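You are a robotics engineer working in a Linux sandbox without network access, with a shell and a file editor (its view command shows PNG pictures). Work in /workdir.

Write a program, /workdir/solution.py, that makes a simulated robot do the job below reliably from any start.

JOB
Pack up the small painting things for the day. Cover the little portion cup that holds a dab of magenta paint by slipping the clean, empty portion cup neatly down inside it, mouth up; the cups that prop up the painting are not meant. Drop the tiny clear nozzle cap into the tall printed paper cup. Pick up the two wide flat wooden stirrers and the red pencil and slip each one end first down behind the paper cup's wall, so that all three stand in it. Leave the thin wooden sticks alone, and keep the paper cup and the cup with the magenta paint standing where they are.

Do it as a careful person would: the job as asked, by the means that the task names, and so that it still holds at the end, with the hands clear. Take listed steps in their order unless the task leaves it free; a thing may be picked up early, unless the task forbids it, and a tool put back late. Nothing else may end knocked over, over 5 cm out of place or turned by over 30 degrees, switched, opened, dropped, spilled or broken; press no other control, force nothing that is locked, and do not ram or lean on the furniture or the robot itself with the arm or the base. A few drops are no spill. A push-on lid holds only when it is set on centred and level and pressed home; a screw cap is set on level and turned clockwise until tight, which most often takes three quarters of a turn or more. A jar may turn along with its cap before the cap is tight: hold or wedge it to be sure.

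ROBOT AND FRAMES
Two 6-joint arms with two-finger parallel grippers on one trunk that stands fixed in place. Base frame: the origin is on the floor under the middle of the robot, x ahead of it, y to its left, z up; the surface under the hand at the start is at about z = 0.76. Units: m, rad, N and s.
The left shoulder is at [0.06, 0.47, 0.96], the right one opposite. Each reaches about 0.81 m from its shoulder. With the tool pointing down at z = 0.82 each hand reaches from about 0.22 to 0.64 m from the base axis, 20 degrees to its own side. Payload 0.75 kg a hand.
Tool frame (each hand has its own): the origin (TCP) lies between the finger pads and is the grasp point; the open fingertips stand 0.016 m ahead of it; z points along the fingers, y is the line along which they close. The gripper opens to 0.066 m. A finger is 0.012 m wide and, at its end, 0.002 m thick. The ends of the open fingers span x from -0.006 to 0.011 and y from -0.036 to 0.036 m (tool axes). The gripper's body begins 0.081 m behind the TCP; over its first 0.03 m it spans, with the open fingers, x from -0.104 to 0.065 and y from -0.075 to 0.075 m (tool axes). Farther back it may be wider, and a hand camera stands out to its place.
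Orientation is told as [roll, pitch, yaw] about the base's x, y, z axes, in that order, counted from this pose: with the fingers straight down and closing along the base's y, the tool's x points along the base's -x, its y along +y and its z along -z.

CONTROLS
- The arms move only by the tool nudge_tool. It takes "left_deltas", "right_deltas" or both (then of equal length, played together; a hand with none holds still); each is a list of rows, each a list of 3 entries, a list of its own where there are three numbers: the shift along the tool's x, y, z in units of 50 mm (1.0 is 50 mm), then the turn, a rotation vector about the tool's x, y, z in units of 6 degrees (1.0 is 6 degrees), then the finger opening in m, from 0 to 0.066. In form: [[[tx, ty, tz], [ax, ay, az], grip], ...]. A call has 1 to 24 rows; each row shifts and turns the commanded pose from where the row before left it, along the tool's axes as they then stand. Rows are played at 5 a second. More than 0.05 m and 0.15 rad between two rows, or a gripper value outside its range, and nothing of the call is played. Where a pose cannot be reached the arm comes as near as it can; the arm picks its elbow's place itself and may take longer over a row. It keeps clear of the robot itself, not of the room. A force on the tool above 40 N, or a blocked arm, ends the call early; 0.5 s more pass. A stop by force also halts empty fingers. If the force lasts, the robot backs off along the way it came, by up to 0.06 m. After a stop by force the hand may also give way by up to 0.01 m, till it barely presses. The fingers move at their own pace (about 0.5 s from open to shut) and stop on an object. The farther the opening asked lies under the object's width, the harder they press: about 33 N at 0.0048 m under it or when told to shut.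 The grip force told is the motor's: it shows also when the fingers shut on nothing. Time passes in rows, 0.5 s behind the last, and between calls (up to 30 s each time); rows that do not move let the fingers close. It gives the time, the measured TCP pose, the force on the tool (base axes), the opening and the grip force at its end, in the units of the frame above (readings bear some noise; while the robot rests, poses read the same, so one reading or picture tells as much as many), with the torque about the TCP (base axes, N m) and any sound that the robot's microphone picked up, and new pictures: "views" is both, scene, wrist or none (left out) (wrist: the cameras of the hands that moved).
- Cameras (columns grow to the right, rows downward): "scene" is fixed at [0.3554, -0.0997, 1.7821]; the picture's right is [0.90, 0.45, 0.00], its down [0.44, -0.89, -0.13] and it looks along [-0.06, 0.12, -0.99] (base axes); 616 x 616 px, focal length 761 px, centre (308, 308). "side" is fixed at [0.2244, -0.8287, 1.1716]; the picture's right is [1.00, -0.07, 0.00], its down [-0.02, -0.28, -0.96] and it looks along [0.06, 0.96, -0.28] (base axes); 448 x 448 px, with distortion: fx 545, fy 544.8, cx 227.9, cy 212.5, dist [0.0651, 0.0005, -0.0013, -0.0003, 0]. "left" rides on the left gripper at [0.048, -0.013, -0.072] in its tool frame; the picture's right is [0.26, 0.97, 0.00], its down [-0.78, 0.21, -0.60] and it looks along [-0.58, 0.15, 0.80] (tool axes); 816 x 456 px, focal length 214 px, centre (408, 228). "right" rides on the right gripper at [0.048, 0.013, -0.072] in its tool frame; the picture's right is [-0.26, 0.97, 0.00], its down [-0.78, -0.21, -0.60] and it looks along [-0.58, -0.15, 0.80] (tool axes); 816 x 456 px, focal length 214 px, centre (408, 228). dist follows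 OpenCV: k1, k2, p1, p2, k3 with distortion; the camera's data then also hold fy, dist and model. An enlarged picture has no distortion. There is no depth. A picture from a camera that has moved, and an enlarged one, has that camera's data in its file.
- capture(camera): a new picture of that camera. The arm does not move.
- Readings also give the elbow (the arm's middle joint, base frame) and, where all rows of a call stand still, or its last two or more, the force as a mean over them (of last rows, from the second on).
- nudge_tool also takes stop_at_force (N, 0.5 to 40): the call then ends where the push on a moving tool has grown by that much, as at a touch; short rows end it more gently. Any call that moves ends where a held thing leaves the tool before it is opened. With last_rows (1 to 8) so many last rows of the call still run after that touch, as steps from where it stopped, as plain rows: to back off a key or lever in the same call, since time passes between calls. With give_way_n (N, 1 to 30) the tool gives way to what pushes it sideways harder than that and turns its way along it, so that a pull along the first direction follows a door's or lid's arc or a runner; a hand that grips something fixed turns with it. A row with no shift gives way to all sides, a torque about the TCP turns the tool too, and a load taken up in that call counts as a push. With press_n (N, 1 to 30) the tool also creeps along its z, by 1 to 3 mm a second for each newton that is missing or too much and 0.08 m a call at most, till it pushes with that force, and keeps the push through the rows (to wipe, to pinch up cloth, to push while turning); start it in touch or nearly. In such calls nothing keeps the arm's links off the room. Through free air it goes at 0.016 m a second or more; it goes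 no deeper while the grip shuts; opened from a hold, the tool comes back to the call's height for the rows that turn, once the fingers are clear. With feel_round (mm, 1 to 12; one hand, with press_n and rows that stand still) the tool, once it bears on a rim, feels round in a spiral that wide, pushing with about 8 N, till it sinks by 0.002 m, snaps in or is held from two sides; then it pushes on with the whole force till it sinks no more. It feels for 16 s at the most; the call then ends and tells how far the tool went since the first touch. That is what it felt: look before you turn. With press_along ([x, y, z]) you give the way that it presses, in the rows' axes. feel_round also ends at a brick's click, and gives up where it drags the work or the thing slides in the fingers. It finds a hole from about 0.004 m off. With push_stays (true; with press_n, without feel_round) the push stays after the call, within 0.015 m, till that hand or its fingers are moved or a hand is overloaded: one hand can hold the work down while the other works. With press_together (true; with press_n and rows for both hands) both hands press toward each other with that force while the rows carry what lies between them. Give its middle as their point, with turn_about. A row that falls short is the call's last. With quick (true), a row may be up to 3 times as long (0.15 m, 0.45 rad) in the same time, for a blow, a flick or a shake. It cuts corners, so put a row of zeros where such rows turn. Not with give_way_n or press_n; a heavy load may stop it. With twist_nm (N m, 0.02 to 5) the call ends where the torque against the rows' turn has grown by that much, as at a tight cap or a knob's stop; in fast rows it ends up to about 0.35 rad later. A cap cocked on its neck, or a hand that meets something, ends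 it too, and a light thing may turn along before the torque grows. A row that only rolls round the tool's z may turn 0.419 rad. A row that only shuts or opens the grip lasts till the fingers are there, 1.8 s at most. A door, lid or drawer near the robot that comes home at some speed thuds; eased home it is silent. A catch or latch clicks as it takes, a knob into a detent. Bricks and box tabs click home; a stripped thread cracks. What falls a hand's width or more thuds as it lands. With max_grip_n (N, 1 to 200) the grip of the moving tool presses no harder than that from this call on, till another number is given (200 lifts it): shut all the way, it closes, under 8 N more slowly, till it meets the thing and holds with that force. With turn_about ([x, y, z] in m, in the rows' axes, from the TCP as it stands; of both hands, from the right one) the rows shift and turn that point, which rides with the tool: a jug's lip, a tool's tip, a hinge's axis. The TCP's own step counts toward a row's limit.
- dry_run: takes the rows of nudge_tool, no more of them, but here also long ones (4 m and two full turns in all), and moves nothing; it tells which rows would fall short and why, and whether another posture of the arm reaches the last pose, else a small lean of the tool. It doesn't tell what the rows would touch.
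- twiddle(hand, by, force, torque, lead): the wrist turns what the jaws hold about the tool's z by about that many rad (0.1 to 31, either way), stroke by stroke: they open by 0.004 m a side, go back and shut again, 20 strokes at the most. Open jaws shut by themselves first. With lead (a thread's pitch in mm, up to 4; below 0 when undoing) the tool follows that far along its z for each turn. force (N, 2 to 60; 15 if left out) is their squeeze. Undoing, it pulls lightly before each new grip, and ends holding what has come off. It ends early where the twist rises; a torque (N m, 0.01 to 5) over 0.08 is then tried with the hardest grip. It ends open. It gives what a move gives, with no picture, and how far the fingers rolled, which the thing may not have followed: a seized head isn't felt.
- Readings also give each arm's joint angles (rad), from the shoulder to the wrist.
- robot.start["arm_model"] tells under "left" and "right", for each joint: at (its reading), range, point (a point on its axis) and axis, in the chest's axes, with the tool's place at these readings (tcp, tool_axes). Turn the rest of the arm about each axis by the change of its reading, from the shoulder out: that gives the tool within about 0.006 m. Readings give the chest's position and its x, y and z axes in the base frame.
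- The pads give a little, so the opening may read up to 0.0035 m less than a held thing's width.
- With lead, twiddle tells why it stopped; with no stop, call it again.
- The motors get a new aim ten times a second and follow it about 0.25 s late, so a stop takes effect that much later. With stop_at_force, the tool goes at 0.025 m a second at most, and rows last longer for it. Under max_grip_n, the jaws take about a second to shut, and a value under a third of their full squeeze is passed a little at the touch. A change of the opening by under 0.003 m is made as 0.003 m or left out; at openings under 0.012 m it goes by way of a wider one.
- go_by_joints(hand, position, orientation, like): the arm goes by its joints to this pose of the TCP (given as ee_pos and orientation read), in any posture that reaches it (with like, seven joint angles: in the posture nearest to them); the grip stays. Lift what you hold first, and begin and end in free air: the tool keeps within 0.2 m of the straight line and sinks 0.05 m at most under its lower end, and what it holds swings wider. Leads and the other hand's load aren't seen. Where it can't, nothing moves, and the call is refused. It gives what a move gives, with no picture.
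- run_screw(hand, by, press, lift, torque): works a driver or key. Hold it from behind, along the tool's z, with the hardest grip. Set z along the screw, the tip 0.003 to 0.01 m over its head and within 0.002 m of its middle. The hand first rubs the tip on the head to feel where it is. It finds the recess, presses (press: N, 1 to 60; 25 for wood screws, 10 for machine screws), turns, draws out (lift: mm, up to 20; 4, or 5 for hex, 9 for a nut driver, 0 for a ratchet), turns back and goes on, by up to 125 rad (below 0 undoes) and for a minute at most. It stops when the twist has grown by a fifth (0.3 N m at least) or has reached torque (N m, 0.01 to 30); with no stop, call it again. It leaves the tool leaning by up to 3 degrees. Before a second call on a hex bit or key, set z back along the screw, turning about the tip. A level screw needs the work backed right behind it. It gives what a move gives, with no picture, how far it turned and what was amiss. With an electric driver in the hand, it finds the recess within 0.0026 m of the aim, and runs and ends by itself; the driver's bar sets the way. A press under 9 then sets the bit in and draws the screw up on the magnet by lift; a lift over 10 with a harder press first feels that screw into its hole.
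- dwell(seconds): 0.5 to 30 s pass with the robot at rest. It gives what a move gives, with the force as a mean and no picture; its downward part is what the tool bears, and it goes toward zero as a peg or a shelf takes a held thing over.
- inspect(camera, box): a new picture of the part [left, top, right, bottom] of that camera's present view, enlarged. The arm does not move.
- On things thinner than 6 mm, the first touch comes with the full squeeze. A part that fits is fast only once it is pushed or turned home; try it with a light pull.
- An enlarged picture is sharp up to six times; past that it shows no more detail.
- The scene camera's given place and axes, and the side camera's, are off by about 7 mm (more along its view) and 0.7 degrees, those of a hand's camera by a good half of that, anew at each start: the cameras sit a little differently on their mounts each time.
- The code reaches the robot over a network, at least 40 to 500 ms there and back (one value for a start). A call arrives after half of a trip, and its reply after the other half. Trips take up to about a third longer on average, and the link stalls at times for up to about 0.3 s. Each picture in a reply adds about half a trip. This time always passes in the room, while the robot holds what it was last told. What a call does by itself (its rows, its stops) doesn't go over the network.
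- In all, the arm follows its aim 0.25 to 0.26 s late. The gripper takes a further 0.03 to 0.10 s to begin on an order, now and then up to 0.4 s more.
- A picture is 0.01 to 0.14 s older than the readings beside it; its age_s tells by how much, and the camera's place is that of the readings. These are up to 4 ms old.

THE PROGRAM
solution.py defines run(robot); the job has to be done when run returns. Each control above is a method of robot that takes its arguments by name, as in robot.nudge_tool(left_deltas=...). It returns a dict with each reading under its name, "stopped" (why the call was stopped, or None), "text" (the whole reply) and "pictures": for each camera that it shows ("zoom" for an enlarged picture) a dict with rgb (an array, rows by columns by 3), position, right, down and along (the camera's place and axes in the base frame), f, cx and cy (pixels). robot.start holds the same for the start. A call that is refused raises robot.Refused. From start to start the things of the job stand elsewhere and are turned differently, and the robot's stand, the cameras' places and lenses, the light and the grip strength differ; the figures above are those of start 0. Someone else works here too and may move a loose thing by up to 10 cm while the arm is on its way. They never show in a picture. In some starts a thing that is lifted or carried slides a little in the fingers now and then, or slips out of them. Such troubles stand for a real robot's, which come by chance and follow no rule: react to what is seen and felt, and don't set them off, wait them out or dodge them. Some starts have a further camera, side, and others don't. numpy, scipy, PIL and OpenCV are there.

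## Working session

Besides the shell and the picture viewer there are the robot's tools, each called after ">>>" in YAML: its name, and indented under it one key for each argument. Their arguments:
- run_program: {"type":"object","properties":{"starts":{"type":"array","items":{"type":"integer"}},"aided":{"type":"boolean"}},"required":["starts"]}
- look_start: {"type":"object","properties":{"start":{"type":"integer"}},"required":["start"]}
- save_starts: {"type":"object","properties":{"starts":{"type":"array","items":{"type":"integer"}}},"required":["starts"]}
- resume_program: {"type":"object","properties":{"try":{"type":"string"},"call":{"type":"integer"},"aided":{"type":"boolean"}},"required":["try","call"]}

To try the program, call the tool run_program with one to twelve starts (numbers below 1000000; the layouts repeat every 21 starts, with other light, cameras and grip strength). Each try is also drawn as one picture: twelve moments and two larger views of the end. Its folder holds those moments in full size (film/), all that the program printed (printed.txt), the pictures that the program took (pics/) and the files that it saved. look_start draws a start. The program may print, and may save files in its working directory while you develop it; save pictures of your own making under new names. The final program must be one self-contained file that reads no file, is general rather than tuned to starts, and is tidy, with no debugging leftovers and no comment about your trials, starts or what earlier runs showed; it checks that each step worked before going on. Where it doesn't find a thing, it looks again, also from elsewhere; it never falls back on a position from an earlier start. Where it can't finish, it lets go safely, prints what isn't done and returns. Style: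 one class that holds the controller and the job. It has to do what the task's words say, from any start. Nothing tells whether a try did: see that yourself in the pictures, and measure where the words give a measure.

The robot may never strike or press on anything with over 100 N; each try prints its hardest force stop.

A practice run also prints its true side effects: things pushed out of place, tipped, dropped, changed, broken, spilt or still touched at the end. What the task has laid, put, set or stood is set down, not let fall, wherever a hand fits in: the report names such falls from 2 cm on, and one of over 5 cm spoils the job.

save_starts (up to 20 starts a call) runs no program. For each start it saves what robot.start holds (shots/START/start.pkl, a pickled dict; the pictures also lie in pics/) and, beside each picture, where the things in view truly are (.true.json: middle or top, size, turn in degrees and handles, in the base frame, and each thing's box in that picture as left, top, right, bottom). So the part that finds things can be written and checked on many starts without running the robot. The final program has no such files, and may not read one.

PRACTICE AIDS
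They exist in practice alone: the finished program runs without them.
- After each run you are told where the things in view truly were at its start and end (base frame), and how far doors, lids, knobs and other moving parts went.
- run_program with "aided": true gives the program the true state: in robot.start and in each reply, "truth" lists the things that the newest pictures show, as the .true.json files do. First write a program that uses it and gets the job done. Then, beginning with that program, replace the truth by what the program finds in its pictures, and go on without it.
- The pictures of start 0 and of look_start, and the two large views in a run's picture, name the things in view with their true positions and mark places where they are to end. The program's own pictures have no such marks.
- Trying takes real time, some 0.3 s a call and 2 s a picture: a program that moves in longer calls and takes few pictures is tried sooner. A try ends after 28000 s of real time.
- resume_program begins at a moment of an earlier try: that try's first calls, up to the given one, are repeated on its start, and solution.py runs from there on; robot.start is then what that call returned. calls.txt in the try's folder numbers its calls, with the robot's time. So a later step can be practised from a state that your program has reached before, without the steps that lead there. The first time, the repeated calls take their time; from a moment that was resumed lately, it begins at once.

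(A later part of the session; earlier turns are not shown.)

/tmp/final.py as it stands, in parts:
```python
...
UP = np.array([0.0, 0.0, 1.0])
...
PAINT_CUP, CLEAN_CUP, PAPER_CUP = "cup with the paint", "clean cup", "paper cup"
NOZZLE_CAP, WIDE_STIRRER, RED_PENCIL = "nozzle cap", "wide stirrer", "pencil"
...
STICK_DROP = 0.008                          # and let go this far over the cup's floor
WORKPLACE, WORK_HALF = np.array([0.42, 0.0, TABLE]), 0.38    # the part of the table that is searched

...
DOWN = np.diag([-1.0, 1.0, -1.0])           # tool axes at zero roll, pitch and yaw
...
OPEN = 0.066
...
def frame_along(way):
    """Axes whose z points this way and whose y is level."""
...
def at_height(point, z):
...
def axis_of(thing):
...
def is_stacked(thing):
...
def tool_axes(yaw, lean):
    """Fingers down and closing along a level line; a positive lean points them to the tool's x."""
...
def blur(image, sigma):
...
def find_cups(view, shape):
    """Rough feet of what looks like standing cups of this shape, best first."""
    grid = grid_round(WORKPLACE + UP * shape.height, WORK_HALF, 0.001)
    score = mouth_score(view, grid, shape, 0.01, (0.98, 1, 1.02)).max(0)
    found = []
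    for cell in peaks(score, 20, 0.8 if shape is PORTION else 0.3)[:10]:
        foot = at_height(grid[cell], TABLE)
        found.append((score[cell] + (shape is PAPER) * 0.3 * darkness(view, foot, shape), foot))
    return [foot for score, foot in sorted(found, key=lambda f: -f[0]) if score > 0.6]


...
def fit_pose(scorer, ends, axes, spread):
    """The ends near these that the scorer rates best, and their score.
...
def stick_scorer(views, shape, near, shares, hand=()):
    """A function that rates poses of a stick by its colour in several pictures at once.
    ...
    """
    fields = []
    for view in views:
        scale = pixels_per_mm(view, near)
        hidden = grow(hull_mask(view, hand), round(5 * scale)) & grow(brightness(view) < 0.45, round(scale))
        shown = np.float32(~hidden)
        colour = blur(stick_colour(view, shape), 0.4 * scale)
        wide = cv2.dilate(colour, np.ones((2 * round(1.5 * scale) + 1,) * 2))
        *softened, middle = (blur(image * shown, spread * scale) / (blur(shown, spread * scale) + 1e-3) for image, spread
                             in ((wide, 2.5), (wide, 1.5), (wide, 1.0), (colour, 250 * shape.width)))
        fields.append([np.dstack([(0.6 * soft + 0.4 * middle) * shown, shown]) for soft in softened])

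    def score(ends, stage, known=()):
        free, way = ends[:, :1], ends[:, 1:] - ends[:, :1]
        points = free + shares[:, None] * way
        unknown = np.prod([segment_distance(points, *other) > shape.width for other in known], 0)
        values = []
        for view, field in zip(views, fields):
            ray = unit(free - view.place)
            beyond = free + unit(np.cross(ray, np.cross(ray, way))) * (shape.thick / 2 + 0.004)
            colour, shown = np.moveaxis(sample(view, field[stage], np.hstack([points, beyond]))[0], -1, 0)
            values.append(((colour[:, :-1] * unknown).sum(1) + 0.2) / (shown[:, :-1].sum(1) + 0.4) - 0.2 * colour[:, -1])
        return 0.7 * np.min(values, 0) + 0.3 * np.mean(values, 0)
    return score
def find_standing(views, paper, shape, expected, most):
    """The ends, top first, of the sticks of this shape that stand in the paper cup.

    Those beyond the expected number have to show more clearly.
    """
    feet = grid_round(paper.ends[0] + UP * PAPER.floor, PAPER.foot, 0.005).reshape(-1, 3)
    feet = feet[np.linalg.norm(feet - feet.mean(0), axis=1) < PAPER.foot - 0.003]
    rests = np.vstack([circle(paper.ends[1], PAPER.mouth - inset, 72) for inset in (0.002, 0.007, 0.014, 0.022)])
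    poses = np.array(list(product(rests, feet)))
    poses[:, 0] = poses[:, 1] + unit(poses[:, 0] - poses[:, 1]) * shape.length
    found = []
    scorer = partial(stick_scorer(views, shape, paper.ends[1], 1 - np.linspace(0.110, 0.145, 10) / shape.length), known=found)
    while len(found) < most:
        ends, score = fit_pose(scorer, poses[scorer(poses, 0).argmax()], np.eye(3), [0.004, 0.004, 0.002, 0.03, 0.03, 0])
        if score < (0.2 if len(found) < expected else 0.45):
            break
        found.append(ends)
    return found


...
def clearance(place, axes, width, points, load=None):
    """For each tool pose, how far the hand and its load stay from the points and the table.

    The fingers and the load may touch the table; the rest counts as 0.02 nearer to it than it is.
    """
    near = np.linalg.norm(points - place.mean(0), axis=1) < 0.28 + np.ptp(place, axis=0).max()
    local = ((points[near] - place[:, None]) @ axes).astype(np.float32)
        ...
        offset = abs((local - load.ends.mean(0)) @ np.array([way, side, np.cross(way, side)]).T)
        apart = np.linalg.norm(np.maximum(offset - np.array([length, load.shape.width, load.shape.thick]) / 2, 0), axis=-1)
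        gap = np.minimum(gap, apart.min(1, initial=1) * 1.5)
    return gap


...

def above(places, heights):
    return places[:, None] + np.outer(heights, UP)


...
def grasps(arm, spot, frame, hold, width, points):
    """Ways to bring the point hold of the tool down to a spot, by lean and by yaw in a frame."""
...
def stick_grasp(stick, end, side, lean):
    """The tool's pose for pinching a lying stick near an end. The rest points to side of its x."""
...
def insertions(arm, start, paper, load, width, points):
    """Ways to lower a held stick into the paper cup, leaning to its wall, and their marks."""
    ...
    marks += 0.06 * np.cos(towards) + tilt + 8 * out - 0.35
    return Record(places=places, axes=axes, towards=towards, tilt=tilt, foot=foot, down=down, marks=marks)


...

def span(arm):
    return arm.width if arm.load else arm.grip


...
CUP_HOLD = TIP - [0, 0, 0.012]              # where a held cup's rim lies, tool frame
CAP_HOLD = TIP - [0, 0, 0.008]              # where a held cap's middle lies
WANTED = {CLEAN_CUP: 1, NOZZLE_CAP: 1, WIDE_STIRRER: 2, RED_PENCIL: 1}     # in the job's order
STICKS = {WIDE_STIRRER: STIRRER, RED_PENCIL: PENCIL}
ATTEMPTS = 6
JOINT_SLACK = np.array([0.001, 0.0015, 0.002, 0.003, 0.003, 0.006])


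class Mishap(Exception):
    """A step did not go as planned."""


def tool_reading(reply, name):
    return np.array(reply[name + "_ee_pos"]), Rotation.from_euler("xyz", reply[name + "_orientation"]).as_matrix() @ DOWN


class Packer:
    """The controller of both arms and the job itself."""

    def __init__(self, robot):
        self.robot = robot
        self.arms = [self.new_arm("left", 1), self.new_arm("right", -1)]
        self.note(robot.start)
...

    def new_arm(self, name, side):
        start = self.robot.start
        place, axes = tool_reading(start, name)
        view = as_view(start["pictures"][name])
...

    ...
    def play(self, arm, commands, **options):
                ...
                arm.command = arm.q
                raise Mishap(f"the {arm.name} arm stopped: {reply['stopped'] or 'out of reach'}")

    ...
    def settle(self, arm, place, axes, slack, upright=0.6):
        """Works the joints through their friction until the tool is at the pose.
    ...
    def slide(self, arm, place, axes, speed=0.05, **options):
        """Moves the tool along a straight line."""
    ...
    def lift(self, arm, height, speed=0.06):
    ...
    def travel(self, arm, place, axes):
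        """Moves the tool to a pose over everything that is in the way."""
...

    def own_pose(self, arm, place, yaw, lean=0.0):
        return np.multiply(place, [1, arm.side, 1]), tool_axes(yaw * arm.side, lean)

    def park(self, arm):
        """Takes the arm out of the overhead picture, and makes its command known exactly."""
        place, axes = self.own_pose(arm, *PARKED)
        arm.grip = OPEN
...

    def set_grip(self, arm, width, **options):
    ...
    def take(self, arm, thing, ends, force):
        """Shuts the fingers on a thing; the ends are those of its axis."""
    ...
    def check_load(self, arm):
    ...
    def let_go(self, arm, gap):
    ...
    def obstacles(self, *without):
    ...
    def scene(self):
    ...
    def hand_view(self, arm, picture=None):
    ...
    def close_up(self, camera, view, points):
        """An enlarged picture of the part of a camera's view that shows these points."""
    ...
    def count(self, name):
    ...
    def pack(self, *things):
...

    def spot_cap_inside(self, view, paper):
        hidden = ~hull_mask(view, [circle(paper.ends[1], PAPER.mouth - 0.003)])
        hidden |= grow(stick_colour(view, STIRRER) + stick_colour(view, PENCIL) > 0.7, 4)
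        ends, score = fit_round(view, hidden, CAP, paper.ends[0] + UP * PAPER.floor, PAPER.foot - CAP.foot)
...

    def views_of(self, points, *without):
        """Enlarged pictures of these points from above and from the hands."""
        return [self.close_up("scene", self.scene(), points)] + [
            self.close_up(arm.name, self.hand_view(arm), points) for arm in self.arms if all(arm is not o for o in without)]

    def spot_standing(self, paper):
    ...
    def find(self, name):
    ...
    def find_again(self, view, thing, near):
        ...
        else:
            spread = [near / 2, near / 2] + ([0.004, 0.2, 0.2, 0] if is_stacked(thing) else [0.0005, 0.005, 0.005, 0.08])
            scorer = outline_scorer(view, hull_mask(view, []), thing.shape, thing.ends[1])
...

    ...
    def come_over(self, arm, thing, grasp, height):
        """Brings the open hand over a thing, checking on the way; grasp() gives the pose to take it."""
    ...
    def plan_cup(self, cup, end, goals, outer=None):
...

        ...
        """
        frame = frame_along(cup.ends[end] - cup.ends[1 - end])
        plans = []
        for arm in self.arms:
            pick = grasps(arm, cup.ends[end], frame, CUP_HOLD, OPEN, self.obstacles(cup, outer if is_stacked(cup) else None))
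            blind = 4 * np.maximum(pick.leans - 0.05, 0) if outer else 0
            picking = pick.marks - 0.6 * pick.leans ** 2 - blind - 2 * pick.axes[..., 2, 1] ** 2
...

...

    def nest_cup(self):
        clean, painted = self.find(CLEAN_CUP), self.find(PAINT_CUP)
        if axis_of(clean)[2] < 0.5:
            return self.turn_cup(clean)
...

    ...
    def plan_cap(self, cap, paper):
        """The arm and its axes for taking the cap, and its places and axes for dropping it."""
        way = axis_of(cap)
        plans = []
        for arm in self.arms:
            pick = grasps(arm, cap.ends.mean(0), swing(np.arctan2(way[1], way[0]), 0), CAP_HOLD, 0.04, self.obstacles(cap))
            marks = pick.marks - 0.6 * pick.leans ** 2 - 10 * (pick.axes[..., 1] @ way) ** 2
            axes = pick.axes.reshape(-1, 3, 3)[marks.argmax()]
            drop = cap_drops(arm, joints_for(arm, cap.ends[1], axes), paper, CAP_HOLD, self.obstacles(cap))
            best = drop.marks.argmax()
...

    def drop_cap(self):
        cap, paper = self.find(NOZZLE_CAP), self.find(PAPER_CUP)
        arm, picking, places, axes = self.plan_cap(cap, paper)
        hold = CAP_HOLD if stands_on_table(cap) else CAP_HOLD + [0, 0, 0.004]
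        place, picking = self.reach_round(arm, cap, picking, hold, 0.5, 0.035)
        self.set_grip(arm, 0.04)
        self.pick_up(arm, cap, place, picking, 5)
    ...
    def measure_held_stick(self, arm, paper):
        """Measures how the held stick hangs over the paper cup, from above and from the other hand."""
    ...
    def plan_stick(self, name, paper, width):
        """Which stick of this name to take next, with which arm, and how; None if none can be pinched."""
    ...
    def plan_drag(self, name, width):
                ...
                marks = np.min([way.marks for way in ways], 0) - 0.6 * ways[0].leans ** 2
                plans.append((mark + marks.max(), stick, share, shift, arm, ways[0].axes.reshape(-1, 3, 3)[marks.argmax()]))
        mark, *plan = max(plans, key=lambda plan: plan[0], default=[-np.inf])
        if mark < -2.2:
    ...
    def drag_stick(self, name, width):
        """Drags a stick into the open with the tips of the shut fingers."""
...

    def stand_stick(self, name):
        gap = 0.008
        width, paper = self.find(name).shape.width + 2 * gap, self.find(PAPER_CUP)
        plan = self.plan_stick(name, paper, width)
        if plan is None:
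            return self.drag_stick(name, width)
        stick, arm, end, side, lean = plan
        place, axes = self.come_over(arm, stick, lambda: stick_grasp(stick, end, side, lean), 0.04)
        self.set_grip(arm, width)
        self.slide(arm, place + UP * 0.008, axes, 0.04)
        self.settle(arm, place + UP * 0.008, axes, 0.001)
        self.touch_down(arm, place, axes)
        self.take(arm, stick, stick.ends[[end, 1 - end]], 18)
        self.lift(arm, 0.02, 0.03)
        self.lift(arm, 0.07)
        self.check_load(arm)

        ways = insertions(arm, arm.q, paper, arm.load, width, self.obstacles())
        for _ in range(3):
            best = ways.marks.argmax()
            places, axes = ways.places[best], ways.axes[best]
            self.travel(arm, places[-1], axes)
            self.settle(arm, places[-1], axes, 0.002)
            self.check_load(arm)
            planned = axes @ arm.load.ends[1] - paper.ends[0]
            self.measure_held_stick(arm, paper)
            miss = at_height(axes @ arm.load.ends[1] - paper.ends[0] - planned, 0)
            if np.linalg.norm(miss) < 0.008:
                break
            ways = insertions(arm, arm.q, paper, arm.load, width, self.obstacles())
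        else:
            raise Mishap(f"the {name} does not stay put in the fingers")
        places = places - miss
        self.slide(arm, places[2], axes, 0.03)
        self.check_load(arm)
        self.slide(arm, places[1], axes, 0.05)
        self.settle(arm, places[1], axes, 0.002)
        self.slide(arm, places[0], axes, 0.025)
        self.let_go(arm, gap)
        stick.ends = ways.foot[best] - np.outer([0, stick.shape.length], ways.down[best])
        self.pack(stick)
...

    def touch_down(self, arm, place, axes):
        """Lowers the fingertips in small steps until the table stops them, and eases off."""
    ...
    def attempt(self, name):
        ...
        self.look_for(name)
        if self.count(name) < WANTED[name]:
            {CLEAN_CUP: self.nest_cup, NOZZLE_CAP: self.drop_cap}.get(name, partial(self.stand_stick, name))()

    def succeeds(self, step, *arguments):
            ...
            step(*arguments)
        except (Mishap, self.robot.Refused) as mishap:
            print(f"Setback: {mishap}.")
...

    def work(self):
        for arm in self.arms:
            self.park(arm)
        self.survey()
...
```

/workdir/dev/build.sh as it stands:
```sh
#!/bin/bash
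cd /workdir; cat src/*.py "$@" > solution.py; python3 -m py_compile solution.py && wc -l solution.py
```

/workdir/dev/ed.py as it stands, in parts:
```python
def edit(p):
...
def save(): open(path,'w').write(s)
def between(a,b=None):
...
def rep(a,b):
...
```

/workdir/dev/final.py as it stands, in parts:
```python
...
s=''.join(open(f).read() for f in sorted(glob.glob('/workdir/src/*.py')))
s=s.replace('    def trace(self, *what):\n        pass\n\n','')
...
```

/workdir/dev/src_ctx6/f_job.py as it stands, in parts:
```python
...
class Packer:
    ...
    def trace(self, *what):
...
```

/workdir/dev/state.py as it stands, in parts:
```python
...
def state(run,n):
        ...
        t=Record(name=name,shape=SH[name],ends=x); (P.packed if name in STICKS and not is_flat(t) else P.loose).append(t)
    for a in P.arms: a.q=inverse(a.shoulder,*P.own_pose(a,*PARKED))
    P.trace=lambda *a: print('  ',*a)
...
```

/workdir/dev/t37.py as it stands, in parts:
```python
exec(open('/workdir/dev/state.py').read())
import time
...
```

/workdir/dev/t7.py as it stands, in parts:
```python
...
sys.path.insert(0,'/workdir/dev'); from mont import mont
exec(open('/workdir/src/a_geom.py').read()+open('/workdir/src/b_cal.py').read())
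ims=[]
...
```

```bash
cd /workdir; cat > dev/e1.py <<'EOF'
exec(open('/workdir/dev/ed.py').read())
import re
edit('src/c_find.py')
rep('''        *softened, middle = (blur(image * shown, spread * scale) / (blur(shown, spread * scale) + 1e-3) for image, spread
                             in ((wide, 2.5), (wide, 1.5), (wide, 1.0), (colour, 250 * shape.width)))
''','''        layers = (wide, 2.5), (wide, 1.5), (wide, 1.0), (colour, 250 * shape.width)
        *softened, middle = (blur(image * shown, spread * scale) / (blur(shown, spread * scale) + 1e-3)
                             for image, spread in layers)
''')
rep('''            values.append(((colour[:, :-1] * unknown).sum(1) + 0.2) / (shown[:, :-1].sum(1) + 0.4) - 0.2 * colour[:, -1])
''','''            along = ((colour[:, :-1] * unknown).sum(1) + 0.2) / (shown[:, :-1].sum(1) + 0.4)
            values.append(along - 0.2 * colour[:, -1])
''')
rep(between("    found = []\n    scorer = partial(stick_scorer", "        if score < (0.2 if"), '''    found, shares = [], 1 - np.linspace(0.110, 0.145, 10) / shape.length
    scorer = partial(stick_scorer(views, shape, paper.ends[1], shares), known=found)
    while len(found) < most:
        rough = poses[scorer(poses, 0).argmax()]
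        ends, score = fit_pose(scorer, rough, np.eye(3), [0.004, 0.004, 0.002, 0.03, 0.03, 0])
''')
save()
edit('src/e_plan.py')
rep('''        apart = np.linalg.norm(np.maximum(offset - np.array([length, load.shape.width, load.shape.thick]) / 2, 0), axis=-1)
''','''        half = np.array([length, load.shape.width, load.shape.thick]) / 2
        apart = np.linalg.norm(np.maximum(offset - half, 0), axis=-1)
''')
rep('''def span(arm):
''','''def span(arm):
    """How far the fingers stand apart while the arm travels."""
''')
rep('''def above(places''','''def own_pose(arm, place, yaw, lean=0.0):
    """A pose that is given for the left hand, mirrored if need be for this one."""
    return np.multiply(place, [1, arm.side, 1]), tool_axes(yaw * arm.side, lean)


def above(places''')
save()
edit('src/f_job.py')
rep('''    def own_pose(self, arm, place, yaw, lean=0.0):
        return np.multiply(place, [1, arm.side, 1]), tool_axes(yaw * arm.side, lean)

''','')
rep('self.own_pose(','own_pose(')
rep('''class Mishap(Exception):
    """A step did not go as planned."""


''','')
rep('raise Mishap','raise self.Mishap')
rep('except (Mishap, self.robot.Refused) as','except (self.Mishap, self.robot.Refused, ValueError) as')
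rep('''    """The controller of both arms and the job itself."""
''','''    """The controller of both arms and the job itself."""

    class Mishap(Exception):
        """A step did not go as planned."""
''')
rep('''    return np.array(reply[name + "_ee_pos"]), Rotation.from_euler("xyz", reply[name + "_orientation"]).as_matrix() @ DOWN
''','''    turn = Rotation.from_euler("xyz", reply[name + "_orientation"]).as_matrix()
    return np.array(reply[name + "_ee_pos"]), turn @ DOWN
''')
rep('''        return [self.close_up("scene", self.scene(), points)] + [
            self.close_up(arm.name, self.hand_view(arm), points) for arm in self.arms if all(arm is not o for o in without)]
''','''        hands = [(arm.name, self.hand_view(arm)) for arm in self.arms if all(arm is not other for other in without)]
        return [self.close_up(camera, view, points) for camera, view in [("scene", self.scene()), *hands]]
''')
rep('''            spread = [near / 2, near / 2] + ([0.004, 0.2, 0.2, 0] if''','''            spread = [near / 2] * 2 + ([0.004, 0.2, 0.2, 0] if''')
rep('''            pick = grasps(arm, cup.ends[end], frame, CUP_HOLD, OPEN, self.obstacles(cup, outer if is_stacked(cup) else None))
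''','''            pick = grasps(arm, cup.ends[end], frame, CUP_HOLD, OPEN, points)
''')
rep('''        frame = frame_along(cup.ends[end] - cup.ends[1 - end])
''','''        frame = frame_along(cup.ends[end] - cup.ends[1 - end])
        points = self.obstacles(cup, outer if is_stacked(cup) else None)
''')
rep('''        way = axis_of(cap)
''','''        way, points = axis_of(cap), self.obstacles(cap)
''')
rep('CAP_HOLD, 0.04, self.obstacles(cap))','CAP_HOLD, CAP_OPENING, points)')
rep('paper, CAP_HOLD, self.obstacles(cap))','paper, CAP_HOLD, points)')
rep('self.set_grip(arm, 0.04)','self.set_grip(arm, CAP_OPENING)')
rep('''WANTED = {''','''CAP_OPENING = 0.04                          # of the fingers as they come down round the cap
WANTED = {''')
rep('''ATTEMPTS = 6
JOINT_SLACK = np.array([0.001, 0.0015, 0.002, 0.003, 0.003, 0.006])
''','''ATTEMPTS = 6                                # for each thing
JOINT_SLACK = np.array([0.001, 0.0015, 0.002, 0.003, 0.003, 0.006])        # smaller turns need no new lead
''')
rep('''                plans.append((mark + marks.max(), stick, share, shift, arm, ways[0].axes.reshape(-1, 3, 3)[marks.argmax()]))
''','''                axes = ways[0].axes.reshape(-1, 3, 3)[marks.argmax()]
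                plans.append((mark + marks.max(), stick, share, shift, arm, axes))
''')
rep('''    def new_arm(self, name, side):
''','''    def new_arm(self, name, side):
        """What is known of an arm and its camera at the start."""
''')
rep('''    def spot_cap_inside(self, view, paper):
''','''    def spot_cap_inside(self, view, paper):
        """Notes the cap as packed if the picture shows it on the paper cup's floor."""
''')
rep('''    def nest_cup(self):
''','''    def nest_cup(self):
        """Slips the clean cup into the one with the paint, and checks that it sits level and deep."""
''')
rep('''    def drop_cap(self):
''','''    def drop_cap(self):
        """Drops the cap from inside the paper cup's mouth, and looks whether it lies on the floor."""
''')
rep('''    def stand_stick(self, name):
''','''    def stand_stick(self, name):
        """Pinches a stick near one end, turns it upright, and lowers it into the paper cup."""
''')
rep('''    def work(self):
''','''    def work(self):
        """Packs the things in their order; a survey after each attempt tells whether it worked."""
''')
rep('''        if self.count(name) < WANTED[name]:
            {CLEAN_CUP: self.nest_cup, NOZZLE_CAP: self.drop_cap}.get(name, partial(self.stand_stick, name))()
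''','''        if self.count(name) >= WANTED[name]:
            return
        if name == CLEAN_CUP:
            self.nest_cup()
        elif name == NOZZLE_CAP:
            self.drop_cap()
        else:
            self.stand_stick(name)
''')
# split stand_stick in two
rep(between("    def stand_stick(self, name):", "    def touch_down"), '''    def stand_stick(self, name):
        """Pinches a stick near one end, turns it upright, and lowers it into the paper cup."""
        width, paper = self.find(name).shape.width + 2 * STICK_GAP, self.find(PAPER_CUP)
        plan = self.plan_stick(name, paper, width)
        if plan is None:
            return self.drag_stick(name, width)
        stick, arm, end, side, lean = plan
        place, axes = self.come_over(arm, stick, lambda: stick_grasp(stick, end, side, lean), 0.04)
        self.set_grip(arm, width)
        self.slide(arm, place + UP * 0.008, axes, 0.04)
        self.settle(arm, place + UP * 0.008, axes, 0.001)
        self.touch_down(arm, place, axes)
        self.take(arm, stick, stick.ends[[end, 1 - end]], 18)
        self.trace("taken")
        self.lift(arm, 0.02, 0.03)
        self.lift(arm, 0.07)
        self.check_load(arm)
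        self.trace("lifted")

        (low, halfway, high), axes, ends = self.aim_stick(arm, paper, width)
        self.slide(arm, high, axes, 0.03)
        self.check_load(arm)
        self.slide(arm, halfway, axes, 0.05)
        self.settle(arm, halfway, axes, 0.002)
        self.slide(arm, low, axes, 0.025)
        self.trace("in")
        self.let_go(arm, STICK_GAP)
        stick.ends = ends
        self.pack(stick)
        self.slide(arm, low - 0.04 * axes[:, 2], axes)
        self.lift(arm, 0.05)
        self.park(arm)

    def aim_stick(self, arm, paper, width):
        """Hangs the held stick over the paper cup and measures it there.

        Gives the tool's places, lowest first, and axes for lowering it, and the stick's ends once it is in.
        """
        for _ in range(3):
            ways = insertions(arm, arm.q, paper, arm.load, width, self.obstacles())
            best = ways.marks.argmax()
            self.trace("way", ways.marks[best], ways.axes[best][:, 2])
            places, axes = ways.places[best], ways.axes[best]
            self.travel(arm, places[-1], axes)
            self.settle(arm, places[-1], axes, 0.002)
            self.check_load(arm)
            self.trace("over")
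            planned = axes @ arm.load.ends[1] - paper.ends[0]
            self.measure_held_stick(arm, paper)
            miss = at_height(axes @ arm.load.ends[1] - paper.ends[0] - planned, 0)
            if np.linalg.norm(miss) < 0.008:
                return places - miss, axes, ways.foot[best] - np.outer([0, arm.load.shape.length], ways.down[best])
        raise self.Mishap(f"the {arm.load.thing.name} does not stay put in the fingers")

''')
save()
edit('src/e_plan.py')
rep("Record(places=places, axes=axes, towards=towards, tilt=tilt, foot=foot,","Record(places=places, axes=axes, foot=foot,")
save()
edit('src/a_geom.py')
rep('''WORKPLACE, WORK_HALF''','''STICK_GAP = 0.008                           # between a stick and each open finger
WORKPLACE, WORK_HALF''')
save()
edit('dev/state.py'); rep('P.own_pose(','own_pose('); s+='Mishap=Packer.Mishap\n'; save()
edit('dev/fumble.py'); rep('raise Mishap','raise s.Mishap'); save()
EOF
python3 dev/e1.py; python3 dev/final.py /tmp/final.py; python3 dev/t37.py | tail -3; grep -n "Mishap" /tmp/final.py | grep -v "self.Mishap"
```

```text
unused var pose self
unused var holds self
unused var hand_view self
1853 lines; no docstring: ['score', 'score', 'misses', '__init__']
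 [524. 215. 761.]]
   plan drag -0.0 2 0.1 [0.05 0.   0.  ] left [ 0.  0. -1.]
1.8026421070098877
1100:    class Mishap(Exception):
```

```bash
cd /workdir; dev/build.sh dev/hooks.py
```

```text
1935 solution.py
```

>>> run_program:
  starts: [51,52,53,54,55,56,57,58,59,60,61,62]

```text
start 51: the program ran to its end; ended at 1060 s after 499 calls; force stops 0; side effects: none; picture: runs/027_start51/film.png
truly, at the start (base frame, m): clean portion cup middle [0.384, 0.042, 0.777], turned 137.0 degrees; clean portion cup middle [0.29, 0.026, 0.777], turned 24.0 degrees; nozzle cap middle [0.238, -0.091, 0.775], turned 147.0 degrees; paper cup middle [0.42, -0.06, 0.816], turned -90.0 degrees; wide stirrer middle [0.4, 0.17, 0.761], turned 0.0 degrees; wide stirrer middle [0.34, 0.12, 0.761], turned 0.0 degrees; pencil middle [0.4, -0.199, 0.764], turned 144.0 degrees
truly, at the end (base frame, m): clean portion cup middle [0.29, 0.026, 0.799], turned 138.0 degrees; clean portion cup middle [0.29, 0.026, 0.777], turned 24.0 degrees; nozzle cap middle [0.238, -0.091, 0.775], turned 147.0 degrees; paper cup middle [0.42, -0.06, 0.816], turned -90.0 degrees; wide stirrer middle [0.42, -0.083, 0.839], turned -90.0 degrees; wide stirrer middle [0.445, -0.049, 0.836], turned 15.0 degrees; pencil middle [0.403, -0.031, 0.85], turned -55.0 degrees; lid middle [0.55, -0.45, 0.842], turned -90.0 degrees; black paint tub middle [0.55, -0.45, 0.803], turned -90.0 degrees
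Setback: the nozzle cap is not where it was.
Setback: the nozzle cap is not where it was.
Setback: the nozzle cap is not where it was.
Setback: no hand can get at the nozzle cap.
Setback: no hand can get at the nozzle cap.
Setback: no nozzle cap is to be seen.
Not done: the nozzle cap is not packed.

start 52: the program ran to its end; ended at 418 s after 235 calls; force stops 0; side effects: none; picture: runs/027_start52/film.png
truly, at the start (base frame, m): clean portion cup middle [0.449, -0.014, 0.777], turned 147.0 degrees; clean portion cup middle [0.358, 0.003, 0.777], turned -89.0 degrees; nozzle cap middle [0.299, -0.151, 0.775], turned 160.0 degrees; paper cup middle [0.47, -0.11, 0.816], turned -90.0 degrees; wide stirrer middle [0.456, 0.133, 0.761], turned -179.0 degrees; wide stirrer middle [0.383, 0.063, 0.761], turned 178.0 degrees; pencil middle [0.45, -0.24, 0.764], turned -90.0 degrees
truly, at the end (base frame, m): clean portion cup middle [0.355, 0.003, 0.799], turned 165.0 degrees; clean portion cup middle [0.355, 0.003, 0.777], turned -89.0 degrees; nozzle cap middle [0.478, -0.092, 0.78], turned 140.0 degrees; paper cup middle [0.47, -0.11, 0.816], turned -90.0 degrees; wide stirrer middle [0.486, -0.129, 0.835], turned -56.0 degrees; wide stirrer middle [0.468, -0.139, 0.838], turned -59.0 degrees; pencil middle [0.448, -0.089, 0.848], turned 144.0 degrees; lid middle [0.6, -0.5, 0.842], turned -90.0 degrees; black paint tub middle [0.6, -0.5, 0.803], turned -90.0 degrees

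start 53: the program ran to its end; ended at 448 s after 247 calls; force stops 0; side effects: none; picture: runs/027_start53/film.png
truly, at the start (base frame, m): clean portion cup middle [0.438, 0.036, 0.777], turned 88.0 degrees; clean portion cup middle [0.345, 0.044, 0.777], turned 107.0 degrees; nozzle cap middle [0.392, -0.133, 0.775], turned 16.0 degrees; paper cup middle [0.46, -0.047, 0.816], turned 1.0 degrees; wide stirrer middle [0.45, 0.17, 0.761], turned 0.0 degrees; wide stirrer middle [0.401, 0.113, 0.761], turned 168.0 degrees; pencil middle [0.45, -0.19, 0.764], turned -90.0 degrees
truly, at the end (base frame, m): clean portion cup middle [0.344, 0.047, 0.799], turned 82.0 degrees; clean portion cup middle [0.344, 0.047, 0.777], turned 108.0 degrees; nozzle cap middle [0.458, -0.053, 0.772], turned 108.0 degrees; paper cup middle [0.46, -0.047, 0.816], turned 1.0 degrees; wide stirrer middle [0.448, -0.023, 0.836], turned -77.0 degrees; wide stirrer middle [0.45, -0.037, 0.832], turned 106.0 degrees; pencil middle [0.49, -0.033, 0.85], turned 17.0 degrees; lid middle [0.6, -0.45, 0.842], turned -90.0 degrees; black paint tub middle [0.6, -0.45, 0.803], turned -90.0 degrees
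Setback: the left arm stopped: stopped in row 7 (left hand): the held thing left the tool; the commanded pose is now the measured one.

start 54: the program ran to its end; ended at 449 s after 229 calls; force stops 0; side effects: none; picture: runs/027_start54/film.png
truly, at the start (base frame, m): clean portion cup middle [0.445, 0.096, 0.777], turned 118.0 degrees; clean portion cup middle [0.334, 0.083, 0.777], turned -37.0 degrees; nozzle cap middle [0.328, -0.038, 0.775], turned -127.0 degrees; paper cup middle [0.47, -0.01, 0.816], turned -90.0 degrees; wide stirrer middle [0.45, 0.22, 0.761], turned 0.0 degrees; wide stirrer middle [0.372, 0.161, 0.761], turned 14.0 degrees; pencil middle [0.45, -0.14, 0.764], turned -90.0 degrees
truly, at the end (base frame, m): clean portion cup middle [0.335, 0.084, 0.799], turned 116.0 degrees; clean portion cup middle [0.335, 0.084, 0.777], turned -37.0 degrees; nozzle cap middle [0.467, -0.015, 0.772], turned 147.0 degrees; paper cup middle [0.47, -0.01, 0.816], turned -90.0 degrees; wide stirrer middle [0.481, 0.019, 0.839], turned 66.0 degrees; wide stirrer middle [0.484, 0.02, 0.839], turned 71.0 degrees; pencil middle [0.485, -0.039, 0.85], turned -54.0 degrees; lid middle [0.6, -0.4, 0.842], turned -90.0 degrees; black paint tub middle [0.6, -0.4, 0.803], turned -90.0 degrees

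start 55: the program ran to its end; ended at 474 s after 222 calls; force stops 0; side effects: none; picture: runs/027_start55/film.png
truly, at the start (base frame, m): clean portion cup middle [0.45, 0.1, 0.777], turned -90.0 degrees; clean portion cup middle [0.383, 0.102, 0.777], turned 40.0 degrees; nozzle cap middle [0.334, 0.013, 0.775], turned 11.0 degrees; paper cup middle [0.463, 0.002, 0.816], turned -19.0 degrees; wide stirrer middle [0.45, 0.22, 0.761], turned 0.0 degrees; wide stirrer middle [0.39, 0.17, 0.761], turned 0.0 degrees; pencil middle [0.454, -0.117, 0.764], turned 164.0 degrees
truly, at the end (base frame, m): clean portion cup middle [0.382, 0.103, 0.799], turned -90.0 degrees; clean portion cup middle [0.382, 0.103, 0.777], turned 39.0 degrees; nozzle cap middle [0.461, 0.011, 0.772], turned 64.0 degrees; paper cup middle [0.463, 0.002, 0.816], turned -19.0 degrees; wide stirrer middle [0.465, -0.03, 0.838], turned 116.0 degrees; wide stirrer middle [0.48, -0.022, 0.839], turned 115.0 degrees; pencil middle [0.439, -0.021, 0.85], turned -136.0 degrees; lid middle [0.6, -0.4, 0.842], turned -90.0 degrees; black paint tub middle [0.6, -0.4, 0.803], turned -90.0 degrees

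start 56: the program ran to its end; ended at 411 s after 227 calls; force stops 0; side effects: none; picture: runs/027_start56/film.png
truly, at the start (base frame, m): clean portion cup middle [0.435, 0.08, 0.777], turned -65.0 degrees; clean portion cup middle [0.348, 0.071, 0.777], turned 60.0 degrees; nozzle cap middle [0.29, 0.042, 0.775], turned -154.0 degrees; paper cup middle [0.47, -0.01, 0.816], turned -90.0 degrees; wide stirrer middle [0.45, 0.22, 0.761], turned 0.0 degrees; wide stirrer middle [0.392, 0.167, 0.761], turned -163.0 degrees; pencil middle [0.45, -0.14, 0.764], turned -90.0 degrees
truly, at the end (base frame, m): clean portion cup middle [0.348, 0.071, 0.799], turned -65.0 degrees; clean portion cup middle [0.348, 0.071, 0.777], turned 60.0 degrees; nozzle cap middle [0.481, 0.0, 0.78], turned -157.0 degrees; paper cup middle [0.47, -0.01, 0.816], turned -90.0 degrees; wide stirrer middle [0.445, 0.001, 0.839], turned -13.0 degrees; wide stirrer middle [0.478, -0.038, 0.837], turned -92.0 degrees; pencil middle [0.446, -0.031, 0.849], turned -142.0 degrees; lid middle [0.6, -0.4, 0.842], turned -90.0 degrees; black paint tub middle [0.6, -0.4, 0.803], turned -90.0 degrees

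start 57: the program ran to its end; ended at 466 s after 251 calls; force stops 0; side effects: none; picture: runs/027_start57/film.png
truly, at the start (base frame, m): clean portion cup middle [0.45, 0.05, 0.777], turned -90.0 degrees; clean portion cup middle [0.377, 0.054, 0.777], turned 84.0 degrees; nozzle cap middle [0.339, -0.027, 0.775], turned -110.0 degrees; paper cup middle [0.456, -0.044, 0.816], turned -23.0 degrees; wide stirrer middle [0.45, 0.17, 0.761], turned 0.0 degrees; wide stirrer middle [0.39, 0.12, 0.761], turned 0.0 degrees; pencil middle [0.472, -0.206, 0.764], turned -42.0 degrees; small riser cup middle [0.679, 0.103, 0.78], turned -90.0 degrees
truly, at the end (base frame, m): clean portion cup middle [0.378, 0.054, 0.799], turned -86.0 degrees; clean portion cup middle [0.377, 0.054, 0.777], turned 85.0 degrees; nozzle cap middle [0.474, -0.038, 0.78], turned -96.0 degrees; paper cup middle [0.456, -0.044, 0.816], turned -23.0 degrees; wide stirrer middle [0.478, -0.065, 0.839], turned 160.0 degrees; wide stirrer middle [0.434, -0.033, 0.838], turned -36.0 degrees; pencil middle [0.431, -0.064, 0.85], turned -142.0 degrees; lid middle [0.6, -0.45, 0.842], turned -90.0 degrees; black paint tub middle [0.6, -0.45, 0.803], turned -90.0 degrees
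Setback: the left arm stopped: stopped in row 1 (left hand): the held thing left the tool; the commanded pose is now the measured one.

start 58: the program ran to its end; ended at 538 s after 249 calls; force stops 0; side effects: none; picture: runs/027_start58/film.png
truly, at the start (base frame, m): clean portion cup middle [0.396, 0.034, 0.777], turned -8.0 degrees; clean portion cup middle [0.305, 0.021, 0.777], turned -169.0 degrees; nozzle cap middle [0.322, -0.2, 0.775], turned 156.0 degrees; paper cup middle [0.393, -0.052, 0.816], turned 92.0 degrees; wide stirrer middle [0.4, 0.174, 0.761], turned 27.0 degrees; wide stirrer middle [0.34, 0.12, 0.761], turned 0.0 degrees; pencil middle [0.41, -0.203, 0.764], turned -76.0 degrees; small riser cup middle [0.629, 0.103, 0.78], turned -90.0 degrees; lid middle [0.55, -0.45, 0.842], turned -90.0 degrees; stir stick middle [0.691, -0.22, 0.824], turned -99.0 degrees
truly, at the end (base frame, m): clean portion cup middle [0.307, 0.021, 0.799], turned -18.0 degrees; clean portion cup middle [0.306, 0.021, 0.777], turned -169.0 degrees; nozzle cap middle [0.412, -0.049, 0.78], turned 180.0 degrees; paper cup middle [0.393, -0.052, 0.816], turned 92.0 degrees; wide stirrer middle [0.392, -0.02, 0.839], turned 84.0 degrees; wide stirrer middle [0.374, -0.055, 0.833], turned -167.0 degrees; pencil middle [0.411, -0.079, 0.849], turned -59.0 degrees; lid middle [0.55, -0.45, 0.842], turned -90.0 degrees; black paint tub middle [0.55, -0.45, 0.803], turned -90.0 degrees
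Setback: the left arm stopped: stopped in row 9 (left hand): the held thing left the tool; the commanded pose is now the measured one.

start 59: the program ran to its end; ended at 441 s after 229 calls; force stops 0; side effects: none; picture: runs/027_start59/film.png
truly, at the start (base frame, m): clean portion cup middle [0.456, 0.04, 0.777], turned 170.0 degrees; clean portion cup middle [0.337, 0.032, 0.777], turned 53.0 degrees; nozzle cap middle [0.391, 0.048, 0.775], turned 12.0 degrees; paper cup middle [0.47, -0.06, 0.816], turned -90.0 degrees; wide stirrer middle [0.444, 0.181, 0.761], turned 2.0 degrees; wide stirrer middle [0.38, 0.125, 0.761], turned -152.0 degrees; pencil middle [0.45, -0.19, 0.764], turned -90.0 degrees; small riser cup middle [0.679, 0.103, 0.78], turned -90.0 degrees
truly, at the end (base frame, m): clean portion cup middle [0.337, 0.032, 0.799], turned 170.0 degrees; clean portion cup middle [0.337, 0.032, 0.777], turned 53.0 degrees; nozzle cap middle [0.48, -0.049, 0.772], turned -166.0 degrees; paper cup middle [0.473, -0.058, 0.816], turned -86.0 degrees; wide stirrer middle [0.458, -0.086, 0.838], turned 54.0 degrees; wide stirrer middle [0.448, -0.073, 0.837], turned 30.0 degrees; pencil middle [0.495, -0.081, 0.85], turned -41.0 degrees; lid middle [0.6, -0.45, 0.842], turned -90.0 degrees; black paint tub middle [0.6, -0.45, 0.803], turned -90.0 degrees

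start 60: the program ran to its end; ended at 402 s after 217 calls; force stops 0; side effects: none; picture: runs/027_start60/film.png
truly, at the start (base frame, m): clean portion cup middle [0.389, 0.052, 0.777], turned -97.0 degrees; clean portion cup middle [0.307, 0.059, 0.777], turned 31.0 degrees; nozzle cap middle [0.344, -0.156, 0.775], turned 163.0 degrees; paper cup middle [0.42, -0.06, 0.816], turned -90.0 degrees; wide stirrer middle [0.388, 0.166, 0.761], turned -169.0 degrees; wide stirrer middle [0.34, 0.12, 0.761], turned 0.0 degrees; pencil middle [0.4, -0.19, 0.764], turned -90.0 degrees; small riser cup middle [0.626, -0.045, 0.78], turned -90.0 degrees
truly, at the end (base frame, m): clean portion cup middle [0.307, 0.06, 0.799], turned -98.0 degrees; clean portion cup middle [0.307, 0.06, 0.777], turned 31.0 degrees; nozzle cap middle [0.435, -0.055, 0.78], turned 170.0 degrees; paper cup middle [0.42, -0.06, 0.816], turned -90.0 degrees; wide stirrer middle [0.413, -0.089, 0.837], turned 79.0 degrees; wide stirrer middle [0.391, -0.053, 0.838], turned 162.0 degrees; pencil middle [0.416, -0.028, 0.849], turned 97.0 degrees; lid middle [0.55, -0.45, 0.842], turned -90.0 degrees; black paint tub middle [0.55, -0.45, 0.803], turned -90.0 degrees

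start 61: the program ran to its end; ended at 515 s after 235 calls; force stops 0; side effects: none; picture: runs/027_start61/film.png
truly, at the start (base frame, m): clean portion cup middle [0.414, 0.041, 0.777], turned -9.0 degrees; clean portion cup middle [0.313, 0.06, 0.777], turned 44.0 degrees; nozzle cap middle [0.369, -0.178, 0.775], turned -160.0 degrees; paper cup middle [0.42, -0.06, 0.816], turned -90.0 degrees; wide stirrer middle [0.411, 0.168, 0.761], turned -16.0 degrees; wide stirrer middle [0.34, 0.12, 0.761], turned 0.0 degrees; pencil middle [0.4, -0.19, 0.764], turned -90.0 degrees; small riser cup middle [0.629, 0.103, 0.78], turned -90.0 degrees; lid middle [0.55, -0.45, 0.842], turned -90.0 degrees; small riser cup middle [0.626, -0.045, 0.78], turned -90.0 degrees; stir stick middle [0.691, -0.22, 0.824], turned -99.0 degrees
truly, at the end (base frame, m): clean portion cup middle [0.313, 0.06, 0.799], turned -10.0 degrees; clean portion cup middle [0.313, 0.06, 0.777], turned 44.0 degrees; nozzle cap middle [0.431, -0.054, 0.78], turned -162.0 degrees; paper cup middle [0.42, -0.06, 0.816], turned -90.0 degrees; wide stirrer middle [0.44, -0.079, 0.839], turned 129.0 degrees; wide stirrer middle [0.401, -0.04, 0.839], turned -47.0 degrees; pencil middle [0.399, -0.082, 0.848], turned -138.0 degrees; lid middle [0.55, -0.45, 0.842], turned -90.0 degrees; black paint tub middle [0.55, -0.45, 0.803], turned -90.0 degrees
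Setback: the wide stirrer is not where it was.

start 62: the program ran to its end; ended at 420 s after 220 calls; force stops 0; side effects: none; picture: runs/027_start62/film.png
truly, at the start (base frame, m): clean portion cup middle [0.5, 0.05, 0.777], turned -90.0 degrees; clean portion cup middle [0.422, 0.049, 0.777], turned 34.0 degrees; nozzle cap middle [0.369, -0.001, 0.775], turned 116.0 degrees; paper cup middle [0.52, -0.06, 0.816], turned -90.0 degrees; wide stirrer middle [0.508, 0.163, 0.761], turned 174.0 degrees; wide stirrer middle [0.455, 0.125, 0.761], turned 174.0 degrees; pencil middle [0.508, -0.184, 0.764], turned 9.0 degrees
truly, at the end (base frame, m): clean portion cup middle [0.422, 0.049, 0.799], turned -91.0 degrees; clean portion cup middle [0.422, 0.049, 0.777], turned 34.0 degrees; nozzle cap middle [0.531, -0.049, 0.78], turned 97.0 degrees; paper cup middle [0.52, -0.06, 0.816], turned -90.0 degrees; wide stirrer middle [0.515, -0.034, 0.84], turned 90.0 degrees; wide stirrer middle [0.492, -0.062, 0.836], turned 174.0 degrees; pencil middle [0.541, -0.086, 0.85], turned 127.0 degrees; lid middle [0.65, -0.45, 0.842], turned -90.0 degrees
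```

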